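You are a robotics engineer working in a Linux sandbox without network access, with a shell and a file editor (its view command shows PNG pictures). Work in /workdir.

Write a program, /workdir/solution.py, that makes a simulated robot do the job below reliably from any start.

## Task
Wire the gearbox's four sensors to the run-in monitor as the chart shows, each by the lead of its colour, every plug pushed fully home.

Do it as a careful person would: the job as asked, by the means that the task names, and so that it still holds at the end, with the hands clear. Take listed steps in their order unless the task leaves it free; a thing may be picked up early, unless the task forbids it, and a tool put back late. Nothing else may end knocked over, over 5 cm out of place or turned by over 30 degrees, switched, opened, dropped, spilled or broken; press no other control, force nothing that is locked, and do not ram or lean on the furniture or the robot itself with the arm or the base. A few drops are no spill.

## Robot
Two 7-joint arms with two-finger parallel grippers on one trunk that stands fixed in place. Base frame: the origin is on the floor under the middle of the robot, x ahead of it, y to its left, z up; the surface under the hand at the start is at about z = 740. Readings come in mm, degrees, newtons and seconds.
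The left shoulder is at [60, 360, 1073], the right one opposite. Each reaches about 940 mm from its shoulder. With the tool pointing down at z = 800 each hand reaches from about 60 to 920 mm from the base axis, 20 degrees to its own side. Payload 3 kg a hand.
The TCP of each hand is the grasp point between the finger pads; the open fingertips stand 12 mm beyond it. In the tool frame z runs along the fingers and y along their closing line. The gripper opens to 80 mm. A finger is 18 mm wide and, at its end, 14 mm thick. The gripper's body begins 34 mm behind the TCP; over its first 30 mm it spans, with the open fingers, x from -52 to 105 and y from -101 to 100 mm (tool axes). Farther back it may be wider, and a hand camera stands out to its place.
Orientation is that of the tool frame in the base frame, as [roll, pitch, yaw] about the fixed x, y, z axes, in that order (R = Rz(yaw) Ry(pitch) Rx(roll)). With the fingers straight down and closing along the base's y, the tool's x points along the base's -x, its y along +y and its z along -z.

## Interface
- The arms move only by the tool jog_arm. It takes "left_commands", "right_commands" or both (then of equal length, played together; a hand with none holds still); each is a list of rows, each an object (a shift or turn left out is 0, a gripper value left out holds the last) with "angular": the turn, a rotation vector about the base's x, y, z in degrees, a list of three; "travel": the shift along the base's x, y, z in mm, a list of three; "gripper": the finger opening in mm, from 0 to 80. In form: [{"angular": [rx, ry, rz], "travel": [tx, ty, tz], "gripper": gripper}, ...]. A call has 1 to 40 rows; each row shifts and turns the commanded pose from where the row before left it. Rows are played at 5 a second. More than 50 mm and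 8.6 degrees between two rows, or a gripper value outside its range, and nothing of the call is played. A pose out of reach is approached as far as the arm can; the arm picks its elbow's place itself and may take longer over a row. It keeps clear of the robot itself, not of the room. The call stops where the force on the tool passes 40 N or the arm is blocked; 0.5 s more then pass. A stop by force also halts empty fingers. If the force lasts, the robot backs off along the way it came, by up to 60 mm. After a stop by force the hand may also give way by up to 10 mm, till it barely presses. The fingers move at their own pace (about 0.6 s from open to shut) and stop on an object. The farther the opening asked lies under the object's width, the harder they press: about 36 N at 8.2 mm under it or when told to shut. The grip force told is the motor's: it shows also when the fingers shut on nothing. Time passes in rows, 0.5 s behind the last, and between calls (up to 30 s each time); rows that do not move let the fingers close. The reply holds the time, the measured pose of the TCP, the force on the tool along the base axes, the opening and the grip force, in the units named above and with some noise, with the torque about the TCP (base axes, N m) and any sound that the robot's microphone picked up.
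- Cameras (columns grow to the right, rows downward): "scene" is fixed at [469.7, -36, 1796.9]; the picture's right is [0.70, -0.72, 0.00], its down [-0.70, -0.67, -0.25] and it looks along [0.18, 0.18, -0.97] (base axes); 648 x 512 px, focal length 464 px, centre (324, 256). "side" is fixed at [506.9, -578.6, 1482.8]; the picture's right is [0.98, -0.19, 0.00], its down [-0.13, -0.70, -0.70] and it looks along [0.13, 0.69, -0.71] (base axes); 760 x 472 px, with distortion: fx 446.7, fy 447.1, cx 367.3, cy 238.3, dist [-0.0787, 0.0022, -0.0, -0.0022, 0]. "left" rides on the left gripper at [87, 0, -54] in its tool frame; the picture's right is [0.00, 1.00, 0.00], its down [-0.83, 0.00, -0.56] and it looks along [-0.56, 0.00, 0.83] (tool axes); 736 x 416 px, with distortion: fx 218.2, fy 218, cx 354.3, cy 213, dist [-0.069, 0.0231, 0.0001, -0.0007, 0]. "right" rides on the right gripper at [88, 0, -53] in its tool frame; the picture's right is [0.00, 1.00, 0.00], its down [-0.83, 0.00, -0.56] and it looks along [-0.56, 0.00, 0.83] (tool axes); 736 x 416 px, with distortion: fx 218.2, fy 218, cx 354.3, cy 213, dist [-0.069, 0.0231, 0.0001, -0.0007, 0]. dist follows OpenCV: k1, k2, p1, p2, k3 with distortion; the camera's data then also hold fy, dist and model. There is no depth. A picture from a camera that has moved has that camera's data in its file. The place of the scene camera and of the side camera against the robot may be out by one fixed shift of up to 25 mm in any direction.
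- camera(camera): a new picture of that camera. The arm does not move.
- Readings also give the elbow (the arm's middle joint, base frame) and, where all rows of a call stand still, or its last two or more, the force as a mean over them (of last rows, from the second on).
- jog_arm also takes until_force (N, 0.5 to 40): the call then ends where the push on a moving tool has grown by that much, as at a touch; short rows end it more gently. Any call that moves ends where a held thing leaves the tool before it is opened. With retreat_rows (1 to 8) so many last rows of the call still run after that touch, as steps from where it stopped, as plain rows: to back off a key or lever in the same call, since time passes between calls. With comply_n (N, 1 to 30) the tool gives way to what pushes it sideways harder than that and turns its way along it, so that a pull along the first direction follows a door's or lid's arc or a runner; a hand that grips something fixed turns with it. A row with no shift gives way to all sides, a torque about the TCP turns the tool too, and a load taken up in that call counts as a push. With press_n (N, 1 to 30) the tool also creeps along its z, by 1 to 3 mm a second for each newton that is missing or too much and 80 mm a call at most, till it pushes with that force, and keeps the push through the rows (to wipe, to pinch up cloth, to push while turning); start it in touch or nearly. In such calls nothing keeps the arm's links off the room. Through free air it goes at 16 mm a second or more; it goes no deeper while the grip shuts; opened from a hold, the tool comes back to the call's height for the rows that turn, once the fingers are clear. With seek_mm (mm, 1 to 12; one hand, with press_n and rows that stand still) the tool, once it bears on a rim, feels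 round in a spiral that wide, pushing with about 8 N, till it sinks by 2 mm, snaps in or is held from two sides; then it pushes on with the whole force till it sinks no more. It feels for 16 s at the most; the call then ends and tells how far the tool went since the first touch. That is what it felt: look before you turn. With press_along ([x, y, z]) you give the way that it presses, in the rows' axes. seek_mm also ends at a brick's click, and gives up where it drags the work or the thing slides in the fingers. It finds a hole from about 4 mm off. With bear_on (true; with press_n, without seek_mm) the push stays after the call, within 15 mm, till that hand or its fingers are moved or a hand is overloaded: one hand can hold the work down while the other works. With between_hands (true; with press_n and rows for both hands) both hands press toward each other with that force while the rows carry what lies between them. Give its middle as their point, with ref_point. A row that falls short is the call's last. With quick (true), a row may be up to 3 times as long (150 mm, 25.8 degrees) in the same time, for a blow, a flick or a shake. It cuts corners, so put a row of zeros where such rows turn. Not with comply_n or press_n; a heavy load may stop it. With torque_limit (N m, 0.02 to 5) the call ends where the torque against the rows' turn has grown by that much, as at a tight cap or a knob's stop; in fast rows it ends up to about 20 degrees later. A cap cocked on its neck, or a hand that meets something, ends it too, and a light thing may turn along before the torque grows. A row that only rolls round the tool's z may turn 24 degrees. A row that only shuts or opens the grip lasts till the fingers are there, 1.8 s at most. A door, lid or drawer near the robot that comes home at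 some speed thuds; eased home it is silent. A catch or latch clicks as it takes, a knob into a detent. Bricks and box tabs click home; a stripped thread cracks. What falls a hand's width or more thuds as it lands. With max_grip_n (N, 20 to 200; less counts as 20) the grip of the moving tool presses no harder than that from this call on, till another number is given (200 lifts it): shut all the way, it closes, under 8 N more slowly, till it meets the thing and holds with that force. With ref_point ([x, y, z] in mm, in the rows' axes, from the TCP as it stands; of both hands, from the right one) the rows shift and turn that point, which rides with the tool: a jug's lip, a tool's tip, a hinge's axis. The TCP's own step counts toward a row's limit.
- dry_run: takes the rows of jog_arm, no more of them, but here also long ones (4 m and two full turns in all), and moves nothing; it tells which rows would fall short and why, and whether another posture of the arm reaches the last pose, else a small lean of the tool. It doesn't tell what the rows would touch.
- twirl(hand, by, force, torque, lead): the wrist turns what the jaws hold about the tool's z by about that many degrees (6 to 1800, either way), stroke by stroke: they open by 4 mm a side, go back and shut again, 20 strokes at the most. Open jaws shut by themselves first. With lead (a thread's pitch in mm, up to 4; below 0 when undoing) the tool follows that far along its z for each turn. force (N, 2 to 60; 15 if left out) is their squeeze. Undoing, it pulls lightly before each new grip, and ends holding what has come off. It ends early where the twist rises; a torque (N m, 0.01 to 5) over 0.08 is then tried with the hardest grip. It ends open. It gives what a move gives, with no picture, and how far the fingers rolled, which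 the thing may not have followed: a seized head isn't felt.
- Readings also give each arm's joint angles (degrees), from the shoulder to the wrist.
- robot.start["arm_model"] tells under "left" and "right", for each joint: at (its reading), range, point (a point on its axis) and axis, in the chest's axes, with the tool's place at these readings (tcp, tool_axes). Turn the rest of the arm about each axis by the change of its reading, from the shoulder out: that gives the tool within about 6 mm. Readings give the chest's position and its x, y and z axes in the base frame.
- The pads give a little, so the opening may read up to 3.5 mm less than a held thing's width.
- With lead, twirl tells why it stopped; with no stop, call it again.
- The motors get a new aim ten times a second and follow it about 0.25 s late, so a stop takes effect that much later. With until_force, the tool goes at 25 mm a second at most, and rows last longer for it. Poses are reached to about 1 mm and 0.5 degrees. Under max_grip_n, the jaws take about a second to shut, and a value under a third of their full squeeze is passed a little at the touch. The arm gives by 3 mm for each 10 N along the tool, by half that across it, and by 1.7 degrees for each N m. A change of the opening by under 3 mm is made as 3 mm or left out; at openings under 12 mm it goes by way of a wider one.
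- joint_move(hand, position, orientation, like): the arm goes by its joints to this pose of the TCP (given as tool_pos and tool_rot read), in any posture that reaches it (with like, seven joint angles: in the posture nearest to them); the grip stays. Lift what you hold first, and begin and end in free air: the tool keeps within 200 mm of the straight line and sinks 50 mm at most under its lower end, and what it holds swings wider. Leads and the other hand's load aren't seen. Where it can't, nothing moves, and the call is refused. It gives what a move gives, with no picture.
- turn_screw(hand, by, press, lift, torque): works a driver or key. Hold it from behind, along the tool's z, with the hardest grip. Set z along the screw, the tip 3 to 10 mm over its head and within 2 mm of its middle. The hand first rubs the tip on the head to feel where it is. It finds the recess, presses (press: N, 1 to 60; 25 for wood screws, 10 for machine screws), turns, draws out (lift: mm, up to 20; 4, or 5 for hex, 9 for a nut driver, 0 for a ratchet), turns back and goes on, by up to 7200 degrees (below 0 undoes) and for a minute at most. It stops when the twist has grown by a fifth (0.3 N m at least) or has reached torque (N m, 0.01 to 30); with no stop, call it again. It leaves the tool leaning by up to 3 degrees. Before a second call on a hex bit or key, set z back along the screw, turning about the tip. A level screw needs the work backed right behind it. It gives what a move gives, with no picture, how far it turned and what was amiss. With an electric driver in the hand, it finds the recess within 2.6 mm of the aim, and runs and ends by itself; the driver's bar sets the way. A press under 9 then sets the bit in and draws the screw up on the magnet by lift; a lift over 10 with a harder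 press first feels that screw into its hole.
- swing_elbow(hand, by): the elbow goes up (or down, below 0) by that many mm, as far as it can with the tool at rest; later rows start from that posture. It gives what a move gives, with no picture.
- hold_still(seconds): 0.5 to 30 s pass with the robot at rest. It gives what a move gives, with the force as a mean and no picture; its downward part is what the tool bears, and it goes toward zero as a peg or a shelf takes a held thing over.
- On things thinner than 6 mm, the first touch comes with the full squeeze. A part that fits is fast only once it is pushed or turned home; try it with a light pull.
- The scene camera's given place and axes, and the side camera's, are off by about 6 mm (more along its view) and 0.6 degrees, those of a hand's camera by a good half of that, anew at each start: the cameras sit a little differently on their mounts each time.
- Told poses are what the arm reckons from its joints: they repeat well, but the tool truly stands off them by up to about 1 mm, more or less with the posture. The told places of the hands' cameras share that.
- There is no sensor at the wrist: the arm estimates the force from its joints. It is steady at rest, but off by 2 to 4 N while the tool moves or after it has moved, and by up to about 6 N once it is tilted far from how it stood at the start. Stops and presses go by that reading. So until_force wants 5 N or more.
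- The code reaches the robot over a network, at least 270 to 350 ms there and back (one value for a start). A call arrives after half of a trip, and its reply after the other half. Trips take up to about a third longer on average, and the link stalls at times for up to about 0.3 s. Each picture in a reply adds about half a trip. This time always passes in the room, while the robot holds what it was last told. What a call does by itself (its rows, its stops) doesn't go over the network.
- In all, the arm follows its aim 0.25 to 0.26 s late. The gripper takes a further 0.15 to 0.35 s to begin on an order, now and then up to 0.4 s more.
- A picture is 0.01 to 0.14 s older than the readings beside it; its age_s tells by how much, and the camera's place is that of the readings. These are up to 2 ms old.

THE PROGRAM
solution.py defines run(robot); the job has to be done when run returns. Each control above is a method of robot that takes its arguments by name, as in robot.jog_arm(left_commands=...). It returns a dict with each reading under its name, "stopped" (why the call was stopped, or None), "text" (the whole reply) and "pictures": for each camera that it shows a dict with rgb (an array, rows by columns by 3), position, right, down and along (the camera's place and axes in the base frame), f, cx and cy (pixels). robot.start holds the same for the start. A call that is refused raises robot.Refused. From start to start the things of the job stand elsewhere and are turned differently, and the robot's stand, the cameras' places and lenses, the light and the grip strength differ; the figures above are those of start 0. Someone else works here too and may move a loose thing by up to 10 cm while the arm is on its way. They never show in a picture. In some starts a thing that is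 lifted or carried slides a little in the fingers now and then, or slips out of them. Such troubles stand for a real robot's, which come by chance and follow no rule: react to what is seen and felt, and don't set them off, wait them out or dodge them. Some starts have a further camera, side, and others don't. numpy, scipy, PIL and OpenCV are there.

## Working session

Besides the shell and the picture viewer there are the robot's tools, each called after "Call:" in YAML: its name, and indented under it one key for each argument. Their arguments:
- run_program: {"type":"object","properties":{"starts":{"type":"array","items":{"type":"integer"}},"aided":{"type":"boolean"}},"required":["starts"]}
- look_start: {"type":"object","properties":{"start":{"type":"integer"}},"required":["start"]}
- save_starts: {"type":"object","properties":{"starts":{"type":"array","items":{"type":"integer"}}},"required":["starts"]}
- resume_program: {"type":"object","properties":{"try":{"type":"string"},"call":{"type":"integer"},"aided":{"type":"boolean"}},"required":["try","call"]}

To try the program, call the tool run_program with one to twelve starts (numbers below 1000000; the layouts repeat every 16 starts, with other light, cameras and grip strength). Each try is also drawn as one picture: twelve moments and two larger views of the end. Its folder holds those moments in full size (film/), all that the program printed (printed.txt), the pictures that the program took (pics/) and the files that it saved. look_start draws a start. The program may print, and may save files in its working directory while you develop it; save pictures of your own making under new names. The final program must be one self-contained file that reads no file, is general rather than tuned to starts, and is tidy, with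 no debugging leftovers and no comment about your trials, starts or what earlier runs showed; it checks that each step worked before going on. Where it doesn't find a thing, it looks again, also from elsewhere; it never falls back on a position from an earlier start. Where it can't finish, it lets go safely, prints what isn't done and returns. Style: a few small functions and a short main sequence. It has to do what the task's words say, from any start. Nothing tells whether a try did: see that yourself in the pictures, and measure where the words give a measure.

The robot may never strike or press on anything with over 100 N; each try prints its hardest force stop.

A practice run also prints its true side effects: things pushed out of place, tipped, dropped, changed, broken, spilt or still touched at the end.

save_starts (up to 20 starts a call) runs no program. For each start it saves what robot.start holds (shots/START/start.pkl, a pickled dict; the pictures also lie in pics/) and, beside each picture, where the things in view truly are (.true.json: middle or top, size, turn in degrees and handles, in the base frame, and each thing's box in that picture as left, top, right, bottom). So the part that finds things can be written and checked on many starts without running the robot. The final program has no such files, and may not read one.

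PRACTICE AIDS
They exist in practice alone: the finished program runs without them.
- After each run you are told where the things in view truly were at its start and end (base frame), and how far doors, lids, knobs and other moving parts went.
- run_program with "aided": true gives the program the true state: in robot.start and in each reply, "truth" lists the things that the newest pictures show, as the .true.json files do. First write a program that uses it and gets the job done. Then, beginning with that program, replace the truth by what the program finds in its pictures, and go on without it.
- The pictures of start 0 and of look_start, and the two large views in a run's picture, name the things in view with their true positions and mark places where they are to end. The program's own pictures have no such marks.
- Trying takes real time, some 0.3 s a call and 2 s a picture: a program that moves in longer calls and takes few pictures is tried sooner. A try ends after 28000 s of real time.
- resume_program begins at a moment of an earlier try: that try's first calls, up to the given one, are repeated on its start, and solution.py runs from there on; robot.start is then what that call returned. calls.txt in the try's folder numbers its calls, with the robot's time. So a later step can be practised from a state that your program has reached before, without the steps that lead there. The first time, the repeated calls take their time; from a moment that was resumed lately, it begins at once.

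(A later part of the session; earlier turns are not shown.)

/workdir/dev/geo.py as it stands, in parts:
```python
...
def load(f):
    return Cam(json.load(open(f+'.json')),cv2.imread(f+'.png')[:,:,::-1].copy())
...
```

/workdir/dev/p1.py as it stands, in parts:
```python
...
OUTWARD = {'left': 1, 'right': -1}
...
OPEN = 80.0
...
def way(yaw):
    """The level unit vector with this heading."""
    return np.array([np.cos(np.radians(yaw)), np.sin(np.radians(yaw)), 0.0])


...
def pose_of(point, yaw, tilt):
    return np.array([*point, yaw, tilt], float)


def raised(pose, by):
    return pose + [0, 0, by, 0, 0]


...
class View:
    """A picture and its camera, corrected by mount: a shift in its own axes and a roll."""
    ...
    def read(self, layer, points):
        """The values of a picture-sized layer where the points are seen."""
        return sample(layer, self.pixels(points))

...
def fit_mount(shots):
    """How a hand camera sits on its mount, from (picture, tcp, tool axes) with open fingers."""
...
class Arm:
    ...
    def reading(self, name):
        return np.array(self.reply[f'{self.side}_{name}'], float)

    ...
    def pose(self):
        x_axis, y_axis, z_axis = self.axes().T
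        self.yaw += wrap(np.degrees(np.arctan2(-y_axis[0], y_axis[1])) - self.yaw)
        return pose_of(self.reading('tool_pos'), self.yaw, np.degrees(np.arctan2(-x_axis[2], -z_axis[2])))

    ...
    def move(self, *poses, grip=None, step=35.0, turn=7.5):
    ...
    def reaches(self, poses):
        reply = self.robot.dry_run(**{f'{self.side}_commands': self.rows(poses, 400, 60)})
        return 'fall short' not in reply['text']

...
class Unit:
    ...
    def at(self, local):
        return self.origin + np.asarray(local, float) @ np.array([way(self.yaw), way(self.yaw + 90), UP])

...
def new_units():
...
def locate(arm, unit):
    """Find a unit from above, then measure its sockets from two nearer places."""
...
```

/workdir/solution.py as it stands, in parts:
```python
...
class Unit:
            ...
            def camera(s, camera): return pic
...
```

```bash
cd /workdir; ls; ls dev runs; cat dev/p1.py
```

```text
dev
pics
runs
shots
solution.py
start0
v
dev:
RIG.pkl
ba0.pkl
base.py
geo.py
mont.py
p1.py
rig.pkl
t1.py
t10.py
t11.py
t2.py
t3.py
t4.py
t5.py
t6.py
t7.py
t8.py
t9.py
tail1.py

runs:
002_start0
003_start0
004_start0
007_start0
008_start7
009_start0
009_start7
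"""Wire the gearbox's four sensors to the run-in monitor as the chart shows.

Lengths are in mm and angles in degrees.  A hand's pose is [x, y, z, yaw, tilt]: at yaw 0
its camera is on the robot's side, and a tilt swings the fingers forward, away from the camera.
"""
import itertools
from dataclasses import dataclass, field

import cv2
import numpy as np
from scipy import ndimage, optimize
from scipy.spatial.transform import Rotation

UP = np.array([0.0, 0.0, 1.0])
OUTWARD = {'left': 1, 'right': -1}
HUES = {'red': 0, 'yellow': 43, 'green': 134, 'blue': 220}
BENCH = 740.0
SOCKET_HEIGHT = 45.0
OPEN = 80.0


class Trouble(Exception):
    """A step did not work."""


# ---------------------------------------------------------------- geometry

def way(yaw):
    """The level unit vector with this heading."""
    return np.array([np.cos(np.radians(yaw)), np.sin(np.radians(yaw)), 0.0])


def wrap(angle):
    return (angle + 180) % 360 - 180


def tool_axes(yaw, tilt):
    return Rotation.from_euler('ZY', [yaw, 180 - tilt], degrees=True).as_matrix()


def pose_of(point, yaw, tilt):
    return np.array([*point, yaw, tilt], float)


def raised(pose, by):
    return pose + [0, 0, by, 0, 0]


def grid(*ranges):
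    """All combinations of the values, one to a row."""
    return np.stack(np.meshgrid(*ranges, indexing='ij'), -1).reshape(-1, len(ranges))


def climb(score, start, step):
    """The local maximum of score near start, and its value."""
    simplex = np.asarray(start, float) + np.vstack([np.zeros(len(step)), np.diag(step)])
    best = optimize.minimize(lambda x: -score(x), start, method='Nelder-Mead',
                             options={'initial_simplex': simplex, 'xatol': 0.03, 'fatol': 1e-4})
    return best.x, -best.fun


# ---------------------------------------------------------------- cameras

class View:
    """A picture and its camera, corrected by mount: a shift in its own axes and a roll."""

    def __init__(self, picture, mount=(0, 0, 0, 0)):
        told = Rotation.from_matrix([picture['right'], picture['down'], picture['along']]).as_matrix()
        self.place = picture['position'] + np.asarray(mount[:3], float) @ told
        self.axes = Rotation.from_euler('z', mount[3], degrees=True).as_matrix() @ told
        self.focal = np.array([picture['f'], picture.get('fy', picture['f'])])
        self.centre = np.array([picture['cx'], picture['cy']])
        self.dist = picture.get('dist', np.zeros(5))
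        self.rgb = np.asarray(picture['rgb'], np.float32)

    def pixels(self, points):
        x, y, depth = np.moveaxis((points - self.place) @ self.axes.T, -1, 0)
        x, y = (np.clip(c / np.maximum(depth, 1e-3), -4, 4) for c in (x, y))
        k1, k2, p1, p2, k3 = self.dist
        r2 = x * x + y * y
        gain = 1 + r2 * (k1 + r2 * (k2 + r2 * k3))
        bent = np.stack([x * gain + 2 * p1 * x * y + p2 * (r2 + 2 * x * x),
                         y * gain + 2 * p2 * x * y + p1 * (r2 + 2 * y * y)], -1)
        return bent * self.focal + self.centre

    def read(self, layer, points):
        """The values of a picture-sized layer where the points are seen."""
        return sample(layer, self.pixels(points))

    def grey(self, blur):
        return cv2.GaussianBlur(np.sqrt(self.rgb.mean(2)), (0, 0), blur)


def sample(layer, pixels):
    if layer.ndim == 3:
        return np.stack([sample(layer[..., c], pixels) for c in range(layer.shape[2])], -1)
    return ndimage.map_coordinates(layer, [pixels[..., 1], pixels[..., 0]], order=1)


def edge_normals(edges, inside):
    """Unit normals, pointing away from inside, of edges given as (edge, point along it, pixel)."""
    along = edges[:, -1] - edges[:, 0]
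    normals = along[:, ::-1] * [1, -1] / np.linalg.norm(along, axis=1, keepdims=True)
    return (normals * np.sign(((edges.mean(1) - inside) * normals).sum(1))[:, None])[:, None]


def pad_edges():
    """Points along the outline of the two open black finger pads, in the tool frame."""
    near, far, top, tip, inner, outer = 8.9, -10.3, -3.6, 10.25, OPEN / 2 + 2.5, OPEN / 2 + 9.35
    corners = np.array([[near, inner, tip], [near, outer, tip], [near, outer, top],
                        [far, outer, top], [far, inner, top]])
    t = np.linspace(0.15, 0.85, 8)[:, None]
    edges = corners[:-1, None] * (1 - t) + corners[1:, None] * t
    return np.concatenate([edges, edges * [1, -1, 1]])


def fit_mount(shots):
    """How a hand camera sits on its mount, from (picture, tcp, tool axes) with open fingers."""
    seen = []
    for picture, tcp, axes in shots:
        view = View(picture)
        points = tcp + pad_edges() @ axes.T
        outline = view.pixels(points)
        inside = outline.reshape(2, -1, 2).mean(1).repeat(4, 0)
        seen.append((view, view.grey(1.0), points, edge_normals(outline, inside)))

    def contrast(shift, roll=0.0):
        total = 0
        for view, grey, points, normals in seen:
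            local = (points - view.place) @ view.axes.T - np.asarray(shift)[..., None, None, :]
            local = local @ Rotation.from_euler('z', roll, degrees=True).as_matrix().T
            outline = view.pixels(view.place + local @ view.axes)
            step = sample(grey, outline + normals) - sample(grey, outline - normals)
            total = total + np.tanh(step / 3).mean((-1, -2))
        return total / len(seen)

    shifts = grid(np.arange(-12, 12.1, 1), np.arange(-12, 12.1, 1), np.arange(-12, 12.1, 2))
    start = shifts[contrast(shifts).argmax()]
    mount, fit = climb(lambda m: contrast(m[:3], m[3]), [*start, 0], [0.7, 0.7, 1.0, 0.3])
    if fit < 0.3:
        raise Trouble('the finger pads are not seen')
    return mount


# ---------------------------------------------------------------- arms

class Arm:
    def __init__(self, robot, side):
        self.robot, self.side = robot, side
        self.reply = robot.start
        self.mount = np.zeros(4)
        self.shots = []
        self.yaw = 0.0

    def reading(self, name):
        return np.array(self.reply[f'{self.side}_{name}'], float)

    def axes(self):
        return Rotation.from_euler('xyz', self.reading('tool_rot'), degrees=True).as_matrix()

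    def pose(self):
        x_axis, y_axis, z_axis = self.axes().T
        self.yaw += wrap(np.degrees(np.arctan2(-y_axis[0], y_axis[1])) - self.yaw)
        return pose_of(self.reading('tool_pos'), self.yaw, np.degrees(np.arctan2(-x_axis[2], -z_axis[2])))

    def rows(self, poses, step, turn):
        """Rows that lead through the poses, at most step mm and turn degrees each."""
        here, axes, rows = self.pose(), self.axes(), []
        for goal in poses:
            change = goal - here
            count = int(max(np.linalg.norm(change[:3]) / step, np.linalg.norm(change[3:]) / turn)) + 1
            for k in range(1, count + 1):
                turned = tool_axes(*(here + change * k / count)[3:])
                rows.append({'travel': (change[:3] / count).tolist(),
                             'angular': Rotation.from_matrix(turned @ axes.T).as_rotvec(degrees=True).tolist()})
                axes = turned
            here = goal
        return rows

    def jog(self, rows, **options):
        self.reply = self.robot.jog_arm(**{f'{self.side}_commands': rows}, **options)
        self.pose()
        return self.reply

    def move(self, *poses, grip=None, step=35.0, turn=7.5):
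        rows = self.rows(poses, step, turn) + [{}, {}]
        if grip is not None:
            rows[0]['gripper'] = grip
        for first in range(0, len(rows), 20):
            if self.jog(rows[first:first + 20])['stopped']:
                raise Trouble(f"the {self.side} arm {self.reply['stopped']}")
        if np.abs(self.pose() - poses[-1]).max() > 6:
            raise Trouble(f'the {self.side} arm fell short of its goal')

    def reaches(self, poses):
        reply = self.robot.dry_run(**{f'{self.side}_commands': self.rows(poses, 400, 60)})
        return 'fall short' not in reply['text']

    def look(self, calibrate=False):
        picture = self.robot.camera(camera=self.side)['pictures'][self.side]
        if calibrate:
            self.shots.append((picture, self.reading('tool_pos'), self.axes()))
            self.mount = fit_mount(self.shots)
        return View(picture, self.mount)


# ---------------------------------------------------------------- gearbox and monitor

@dataclass
class Unit:
    """A box with a row of four sockets.  Its own axes: into it, to the left, up from the bench."""
    name: str
    pitch: float
    blocks: list            # (front, back, middle, half width, height); the first is the housing
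    tilts: tuple            # tilts of the hand that let it push a plug home here
    origin: np.ndarray = None
    yaw: float = 0.0

    def at(self, local):
        return self.origin + np.asarray(local, float) @ np.array([way(self.yaw), way(self.yaw + 90), UP])

    def socket(self, index):
        return self.at([0, (1.5 - index) * self.pitch, SOCKET_HEIGHT])


def new_units():
    bosses = [(0, 25, middle, 13, 58) for middle in (90, 30, -30, -90)]
    gearbox = Unit('gearbox', 60.0, [(25, 125, 0, 121, 122), (19, 131, 0, 130, 93), (0, 150, 0, 149, 15),
                                     (60, 90, 0, 157, 65), (52, 98, 0, 24, 168), (63, 87, 0, 108, 132),
                                     *bosses], (12, 20, 30))
    monitor = Unit('monitor', 52.0, [(0, 128, 0, 115, 118), (8, 120, 0, 132, 8)], (30,))
    return gearbox, monitor


def bench_colour(view):
    """The commonest colour just in front of the camera, where the bench is."""
    height, width = view.rgb.shape[:2]
    return np.median(view.rgb[:height // 2, width // 4:3 * width // 4].reshape(-1, 3), 0) + 1


def find_housing(unit, view):
    """Place the unit roughly by its top: the gearbox's is blue, the monitor's pale."""
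    front, back, _, half, height = unit.blocks[0]
    cell = 4.0
    xs, ys = np.arange(450, 1100, cell), np.arange(-650, 750, cell)
    points = grid(xs, ys, [BENCH + height]).reshape(len(xs), len(ys), 3)
    red, green, blue = np.moveaxis(view.read(view.rgb, points) / bench_colour(view), -1, 0)
    top = (blue > 1.35 * green) & (blue > 1.9 * red) if unit.name == 'gearbox' else (red > 1.25) & (red > blue)
    inner = np.array([back - front, 2 * half]) // cell
    share = [ndimage.uniform_filter(top.astype(float), size.astype(int), mode='constant') * size.prod()
             for size in (inner, inner + 12)]
    fit = share[0] / inner.prod() - (share[1] - share[0]) / ((inner + 12).prod() - inner.prod())
    i, j = np.unravel_index(fit.argmax(), fit.shape)
    unit.origin, unit.yaw = np.array([xs[i] - (front + back) / 2, ys[j], BENCH]), 0.0
    return fit[i, j] > 0.4


def hole_fit(view, grey, centres, yaw):
    """How much each centre on an upright face looks like a dark hole in a lighter ring."""
    offsets = grid(np.arange(-4.2, 4.3, 0.7), np.arange(-4.2, 4.3, 0.7))
    offsets = offsets[np.hypot(*offsets.T) < 4.3]
    pattern = np.tanh((np.hypot(*offsets.T) - 3.1) / 0.7)
    pattern = (pattern - pattern.mean()) / pattern.std()
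    seen = view.read(grey, centres[..., None, :] + offsets @ [way(yaw + 90), UP])
    return (seen * pattern).mean(-1) / (seen.std(-1) + 0.1)


def find_sockets(unit, view, reach):
    """Fit the row of sockets within reach mm of where the unit is thought to be."""
    grey = view.grey(0.6)

    def fit(shifts, turn):
        row = np.outer((1.5 - np.arange(4)) * unit.pitch, way(unit.yaw + turn + 90))
        centres = unit.origin + SOCKET_HEIGHT * UP + np.asarray(shifts)[..., None, :] + row
        return hole_fit(view, grey, centres, unit.yaw + turn)

    span = np.linspace(-reach, reach, 17)
    shifts = grid(span, span, [-2, 0, 2])
    scores = np.array([fit(shifts, turn).mean(-1) for turn in (-4, 0, 4)])
    starts = [[*shifts[k], 4 * t - 4] for t, k in enumerate(scores.argmax(1))]
    best, _ = max((climb(lambda x: fit(x[:3], x[3]).mean(), start, [1, 1, 1, 1]) for start in starts),
                  key=lambda found: found[1])
    each = np.sort(fit(best[:3], best[3]))
    unit.found = (best, each)
    if each[1] < 0.6 or each[0] < 0.2 or abs(best[2]) > 6:
        return False
    unit.origin, unit.yaw = unit.origin + best[:3], unit.yaw + best[3]
    return True


def locate(arm, unit):
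    """Find a unit from above, then measure its sockets from two nearer places."""
    for x, y in ((430, 200), (480, 80), (380, 320), (530, 260)):
        arm.move(pose_of([x, y * OUTWARD[arm.side], 1060], 0, 15), grip=OPEN)
        if not find_housing(unit, arm.look(calibrate=True)):
            continue
        arm.move(pose_of(unit.at([-95, 0, 115]), unit.yaw, 30))
        if not find_sockets(unit, arm.look(calibrate=True), 16):
            continue
        arm.move(pose_of(unit.at([-45, 0, 90]), unit.yaw, 30))
        found = find_sockets(unit, arm.look(calibrate=True), 3)
        arm.move(pose_of(unit.at([-95, 0, 150]), unit.yaw, 20))
        if found:
            return
    raise Trouble(f'the {unit.name} is not found')
```

```bash
cd /workdir; cat dev/tail1.py; cat dev/geo.py; cat dev/mont.py; ls runs/009_start0 runs/009_start0/pics; cat runs/009_start0/printed.txt
```

```text
def run(robot):
    import pickle
    arms = [Arm(robot, s) for s in OUTWARD]
    log = []
    look = Arm.look
    def looking(self, calibrate=False):
        pic = self.robot.camera(camera=self.side)
        class R:
            def camera(s, camera): return pic
        real, self.robot = self.robot, R()
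        try: v = look(self, calibrate)
        finally: self.robot = real
        log.append((self.side, pic['pictures'][self.side], self.reading('tool_pos'), self.axes(), self.mount.copy(), pic.get('truth')))
        return v
    Arm.look = looking
    fs = find_sockets
    def finding(unit, view, reach):
        ok = fs(unit, view, reach); print(unit.name, ok, np.round(unit.origin, 1), round(unit.yaw, 2), np.round(unit.found[0], 1), np.round(unit.found[1], 2)); return ok
    globals()['find_sockets'] = finding
    units = new_units()
    try:
        for arm, unit in zip(arms, units):
            locate(arm, unit)
            print(arm.side, np.round(arm.mount, 2))
            arm.move(pose_of(unit.at([-126, 100 * OUTWARD[arm.side], 270]), 0, -12))
        for arm, unit in zip(arms, units):
            arm.look()
        for arm, unit in zip(arms, units):
            plugs = [t for t in log[-1][5] + log[-2][5] if 'plug' in t['name'] and (t['centre'][1] - units[0].origin[1] + 155) * OUTWARD[arm.side] > 0] if arm is arms[0] else plugs2
            if arm is arms[0]: plugs2 = [t for t in log[-1][5] + log[-2][5] if 'plug' in t['name'] and (t['centre'][1] - units[0].origin[1] + 155) < 0]
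            home = arm.pose()
            for t in list({t['name']: t for t in plugs}.values())[:2]:
                yaw = 70 * OUTWARD[arm.side]
                arm.move(pose_of(np.array([*t['centre'][:2], 885]) + 50 * way(yaw), yaw, 0), grip=24)
                arm.look()
            arm.move(home, grip=OPEN)
        arms[1].move(pose_of(units[1].at([-60, 130, 270]), 0, 50))
        arms[1].look()
    except Trouble as e:
        print('TROUBLE', e)
    Arm.look = look; globals()['find_sockets'] = fs
    pickle.dump((log, [(u.origin, u.yaw) for u in units]), open('log.pkl', 'wb'))
import numpy as np, cv2, json, pickle
class Cam:
    def __init__(s, d, rgb=None):
        s.p=np.array(d['position'],float); R=np.array([d['right'],d['down'],d['along']],float)
        u,_,vt=np.linalg.svd(R); s.R=u@vt
        s.K=np.array([[d['f'],0,d['cx']],[0,d.get('fy',d['f']),d['cy']],[0,0,1.]])
        s.dist=np.array(d.get('dist',np.zeros(5)),float); s.rgb=d.get('rgb',rgb)
        s.h,s.w=s.rgb.shape[:2]
    def proj(s,P):
        P=np.asarray(P,float); c=(P.reshape(-1,3)-s.p)@s.R.T
        uv,_=cv2.projectPoints(c,np.zeros(3),np.zeros(3),s.K,s.dist)
        return uv.reshape(P.shape[:-1]+(2,))
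    def ray(s,uv):
        n=cv2.undistortPointsIter(np.asarray(uv,float).reshape(-1,1,2),s.K,s.dist,None,None,(3,50,1e-9)).reshape(-1,2)
        d=np.c_[n,np.ones(len(n))]@s.R; d/=np.linalg.norm(d,axis=1,keepdims=True)
        return d.reshape(np.shape(uv)[:-1]+(3,))
    def onz(s,uv,z):
        d=s.ray(uv); return s.p+d*((z-s.p[2])/d[...,2])[...,None]
    def fl(s,uv): return np.array([s.w-1,s.h-1])-np.asarray(uv,float)
    def rect(s,o,u,v,nu,nv,res):
        a=(np.arange(int(nu/res))+.5)*res; b=(np.arange(int(nv/res))+.5)*res
        P=np.asarray(o,float)+a[None,:,None]*np.asarray(u,float)+b[:,None,None]*np.asarray(v,float)
        m=s.proj(P).astype(np.float32)
        return cv2.remap(s.rgb,m[...,0],m[...,1],cv2.INTER_CUBIC)
def load(f):
    return Cam(json.load(open(f+'.json')),cv2.imread(f+'.png')[:,:,::-1].copy())
def tri(obs):
    A=np.zeros((3,3));b=np.zeros(3)
    for c,uv in obs:
        d=c.ray(uv); M=np.eye(3)-np.outer(d,d); A+=M;b+=M@c.p
    P=np.linalg.solve(A,b)
    return P,[np.round(c.proj(P)-uv,1) for c,uv in obs]
import sys, cv2, numpy as np
def mont(files, out, cols=2, flip=True, scale=1.0, crop=None):
    ims=[]
    for f in files:
        im=cv2.imread(f) if isinstance(f,str) else f
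        if isinstance(f,str) and flip and ('left' in f.split('/')[-1] or 'right' in f.split('/')[-1]): im=im[::-1,::-1]
        if crop: im=im[crop[1]:crop[3],crop[0]:crop[2]]
        im=cv2.resize(im,None,fx=scale,fy=scale,interpolation=cv2.INTER_CUBIC if scale>1 else cv2.INTER_AREA)
        if isinstance(f,str): cv2.putText(im,f.split('/')[-1][:-4],(3,14),0,0.5,(0,255,255),1)
        ims.append(im)
    h=max(i.shape[0] for i in ims); w=max(i.shape[1] for i in ims)
    ims=[np.pad(i,((0,h-i.shape[0]),(0,w-i.shape[1]),(0,0))) for i in ims]
    while len(ims)%cols: ims.append(np.zeros_like(ims[0]))
    cv2.imwrite(out,np.vstack([np.hstack(ims[i:i+cols]) for i in range(0,len(ims),cols)]))
if __name__=='__main__':
    mont(sys.argv[2:],sys.argv[1])
runs/009_start0:
calls.txt
film
film.png
log.pkl
pics
printed.txt
solution.py

runs/009_start0/pics:
000_left.json
000_left.png
000_right.json
000_right.png
000_scene.json
000_scene.png
000_side.json
000_side.png
002_left.json
002_left.png
005_left.json
005_left.png
007_left.json
007_left.png
012_right.json
012_right.png
015_right.json
015_right.png
017_right.json
017_right.png
021_left.json
021_left.png
022_right.json
022_right.png
025_left.json
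025_left.png
027_left.json
027_left.png
031_right.json
031_right.png
034_right.json
034_right.png
038_right.json
038_right.png
gearbox True [685.  300.6 740.2] -0.03 [-2.   2.6  0.2 -0. ] [0.69 0.9  0.92 0.92]
gearbox True [684.9 300.3 739.9] 0.55 [-0.1 -0.3 -0.3  0.6] [0.74 0.92 0.94 0.94]
left [-1.93 -0.25 -2.36 -0.16]
monitor True [684.6  -9.5 739.9] -1.2 [ 6.6  4.5 -0.1 -1.2] [0.91 0.91 0.92 0.93]
monitor True [678.9  -5.2 741.2] -1.99 [-5.7  4.3  1.3 -0.8] [0.71 0.75 0.86 0.87]
right [ 3.44  4.67 -0.93 -1.23]
```

```bash
cd /workdir; P=runs/009_start0/pics; python dev/mont.py v/a.png $P/012_right.png $P/015_right.png $P/017_right.png $P/022_right.png $P/021_left.png $P/025_left.png $P/031_right.png $P/038_right.png
```

```text
(no output)
```

View /workdir/v/a.png

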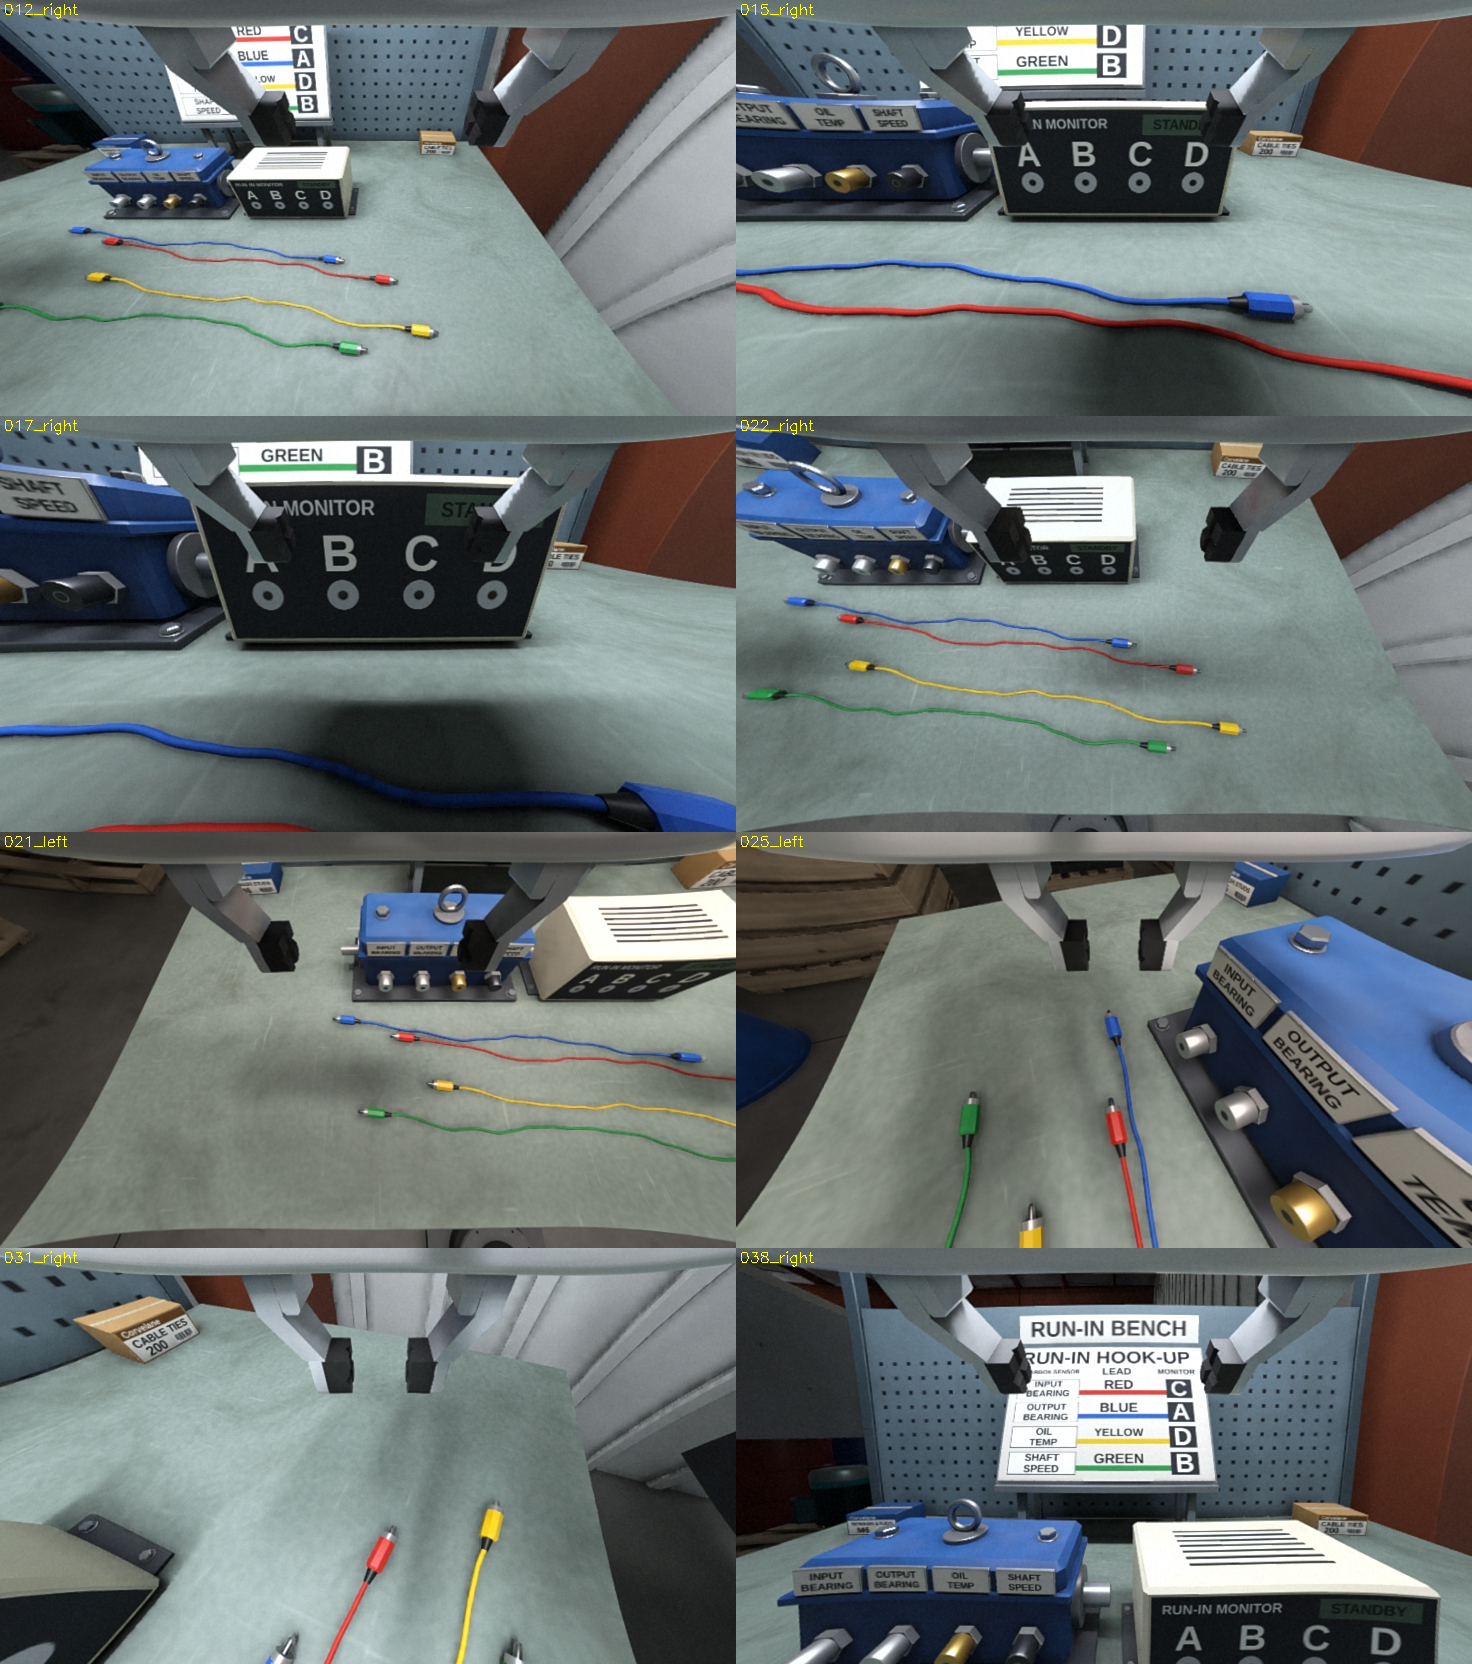

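View /workdir/start0/pics/000_scene.png

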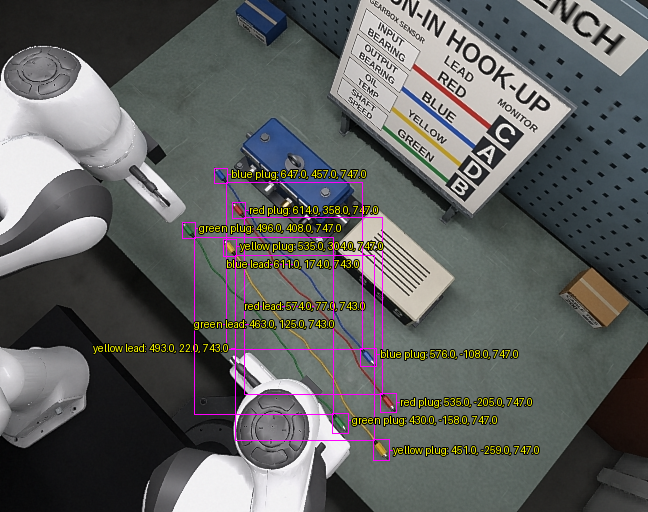

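```bash
cd /workdir; cat > dev/t12.py <<'E'
import sys, pickle, time; sys.path.insert(0,'dev')
from p1 import *
np.set_printoptions(suppress=True,precision=2,linewidth=160)
for r in sys.argv[1:]:
    log,units=pickle.load(open(f'runs/{r}/log.pkl','rb'))
    for side in ('left','right'):
        for i,(s,pic,tcp,axes,m,tr) in enumerate(log):
            if s!=side: continue
            t=time.time()
            try: print(r,s,i,fit_mount([(pic,tcp,axes)]),round(time.time()-t,2))
            except Trouble as e: print(r,s,i,e)
E
python dev/t12.py 009_start0 009_start7; cat dev/t11.py | head -70
```

```text
009_start0 left 0 [-1.84 -0.03 -2.51 -0.48] 0.12
009_start0 left 1 [ -6.27  -3.32 -10.08  -0.32] 0.09
009_start0 left 2 [-2.33 -0.43 -2.31  0.18] 0.09
009_start0 left 6 [-1.15 -0.48 -2.41 -0.55] 0.09
009_start0 left 8 the finger pads are not seen
009_start0 left 9 the finger pads are not seen
009_start0 right 3 [-0.86  6.2   5.04 -0.29] 0.09
009_start0 right 4 [ 3.56  3.16 -1.94 -0.08] 0.09
009_start0 right 5 [ 7.76  4.91 -5.66  0.61] 0.09
009_start0 right 7 [-1.03  6.1   5.03  0.12] 0.09
009_start0 right 10 the finger pads are not seen
009_start0 right 11 the finger pads are not seen
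009_start0 right 12 [ 3.2   3.73 -1.76 -0.26] 0.09
009_start7 left 0 [-0.88  0.46  2.15  0.06] 0.09
009_start7 left 1 [-0.78 -0.14  2.14  0.09] 0.09
009_start7 left 2 [-0.87 -0.07  1.98  0.18] 0.08
009_start7 left 6 [-0.88  0.32  1.47 -0.12] 0.09
009_start7 left 8 the finger pads are not seen
009_start7 left 9 the finger pads are not seen
009_start7 right 3 [-1.2   3.25 -9.89 -0.03] 0.08
009_start7 right 4 [-1.66  2.58 -9.66  0.26] 0.09
009_start7 right 5 [-1.43 11.11 -4.14  0.13] 0.09
009_start7 right 7 [-1.52  2.54 -9.99  0.32] 0.09
009_start7 right 10 the finger pads are not seen
009_start7 right 11 the finger pads are not seen
009_start7 right 12 [ -1.16   3.24 -10.23  -0.05] 0.09
from geo import *
from mont import mont
import json
rig=pickle.load(open('rig.pkl','rb'))
RIG={s:(round((r[0][0]-35)/50)*50+35,round(r[0][1]/50)*50) for s,r in rig.items()}
print(RIG); pickle.dump(RIG,open('RIG.pkl','wb'))
ims=[]
for s in range(16):
    x0,y0=RIG[s]; res=1.3
    best=None
    for k in (0,16,32):
        d=pickle.load(open(f'../shots/{s+k}/start.pkl','rb'))
        c=Cam(d['pictures']['scene']); im=c.rect([x0+40,y0+280,745],[0,-1,0],[-1,0,0],900,380,res)[:,:,::-1]
        n=(im.min(2)>190).sum()
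        if best is None or n<best[0]: best=(n,im)
    im=(255*(best[1]/255.)**.75).astype(np.uint8).copy()
    seen={}
    for k in (0,16,32):
      for c in ['scene','left','right','side']:
        try:
          for t in json.load(open(f'../shots/{s+k}/pics/000_{c}.true.json'))['things']:
            if 'plug' in t['name']: seen[(t['name'],tuple(t['centre']))]=t
        except FileNotFoundError: pass
    print(s,len(seen),' '.join(f"{k[0][0]}({k[1][0]-x0:.0f},{k[1][1]-y0+(0 if k[1][1]-y0>-155 else 310):.0f})" for k in sorted(seen,key=lambda k:(k[1][1]-y0<-155,k[1][0]))))
    cv2.putText(im,f'{s} {RIG[s]}',(3,im.shape[0]-8),0,.6,(0,255,255),2)
    ims.append(im)
mont(ims[:8],'../v/a.png',cols=2); mont(ims[8:],'../v/b.png',cols=2)
```

```bash
cd /workdir; python - <<'E'
s=open('dev/p1.py').read()
a=s.index("    def look(self, calibrate=False):"); b=s.index("# ---------------------------------------------------------------- gearbox and monitor")
s=s[:a]+'''    def picture(self):
        return self.robot.camera(camera=self.side)['pictures'][self.side]

    def look(self):
        return View(self.picture(), self.mount)

    def calibrate(self):
        """Measure the camera's mount on the finger pads, seen against the bare bench."""
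        shots = []
        for y in (330, 260, 190):
            self.move(pose_of([380, y * OUTWARD[self.side], 1020], 0, -20), grip=OPEN)
            shots.append((self.picture(), self.reading('tool_pos'), self.axes()))
        self.mount = fit_mount(shots)


'''+s[b:]
s=s.replace("        self.shots = []\n","").replace("arm.look(calibrate=True)","arm.look()").replace("arm.look(), 16","arm.look(), 22").replace("np.linspace(-reach, reach, 17)","np.linspace(-reach, reach, 23)")
open('dev/p1.py','w').write(s)
E
cat > dev/tail1.py <<'E'


def run(robot):
    import pickle
    arms = [Arm(robot, s) for s in OUTWARD]
    log = []
    tag = ['']
    original = Arm.picture
    def picture(self):
        pic = self.robot.camera(camera=self.side)
        log.append(dict(tag=tag[0], side=self.side, pic=pic['pictures'][self.side], tcp=self.reading('tool_pos'), axes=self.axes(), mount=self.mount.copy(), truth=pic.get('truth')))
        return pic['pictures'][self.side]
    Arm.picture = picture
    units = new_units()
    try:
        for arm in arms[::-1]:
            tag[0] = 'cal'; arm.calibrate()
        for arm, unit in zip(arms, units):
            tag[0] = 'loc'; locate(arm, unit)
            print(arm.side, np.round(arm.mount, 2), np.round(unit.origin, 1), round(unit.yaw, 2))
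            arm.move(pose_of(unit.at([-126, 100 * OUTWARD[arm.side], 270]), 0, -12))
        tag[0] = 'survey'
        for arm, unit in zip(arms, units):
            arm.look()
        plugs = list({(t['name'], tuple(t['centre'])): t for t in log[-1]['truth'] + log[-2]['truth'] if 'plug' in t['name']}.values())
        for arm, unit in zip(arms, units):
            home = arm.pose(); sg = OUTWARD[arm.side]
            mine = [t for t in plugs if (t['centre'][1] - units[0].origin[1] + 155) * sg > 0 and t['centre'][0] < unit.origin[0] - 120]
            for t in mine[:2]:
                yaw = 90 * sg + t['turn'] if 'turn' in t else 90 * sg + t['yaw']
                hover = pose_of(np.array([*t['centre'][:2], 755.7 + 60]) - 11 * way(yaw), yaw, 30)
                if not arm.reaches([raised(hover, 100), hover]): continue
                arm.move(raised(hover, 100), hover, grip=26)
                tag[0] = 'hover ' + t['name']; arm.look()
                arm.move(raised(hover, 100))
            arm.move(home, grip=OPEN)
        arms[1].move(pose_of(units[1].at([-60, 130, 270]), 0, 50))
        tag[0] = 'chart'; arms[1].look()
    except Trouble as e:
        print('TROUBLE', e)
    Arm.picture = original
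    pickle.dump((log, [(u.origin, u.yaw) for u in units]), open('log.pkl', 'wb'))
E
cat dev/p1.py dev/tail1.py > solution.py; python -c "
import pickle
log,u=pickle.load(open('runs/009_start0/log.pkl','rb')); print(log[6][5][:2]); print({k:(v if k!='rgb' else v.shape) for k,v in log[6][1].items()})"; df -h . | tail -1
```

```text
[{'name': 'red lead', 'centre': [574.0, 77.0, 743.0], 'corners': [[611.0, 336.0, 747.0], [611.0, 336.0, 747.0], [538.0, -183.0, 747.0], [538.0, -183.0, 747.0]], 'top_z': 747.0}, {'name': 'red plug', 'centre': [614.0, 358.0, 747.0], 'size': [15.0, 15.0, 50.0], 'yaw': -8.0, 'tilt': 90, 'foot_top_z': [737.0, 757.0]}]
{'position': array([ 484.6,  398.8, 1080.3]), 'right': array([-3.5e-03,  1.0e+00,  9.0e-04]), 'down': array([0.9273, 0.0029, 0.3743]), 'along': array([ 0.3743,  0.0022, -0.9273]), 'f': 218.2, 'cx': 354.3, 'cy': 213.0, 'fy': 218.0, 'dist': array([-0.069 ,  0.0231,  0.0001, -0.0007,  0.    ]), 'model': 'radial', 'age_s': 0.05, 'rgb': (416, 736, 3)}
/dev/vda        252G  2.0G   80G   3% /
```

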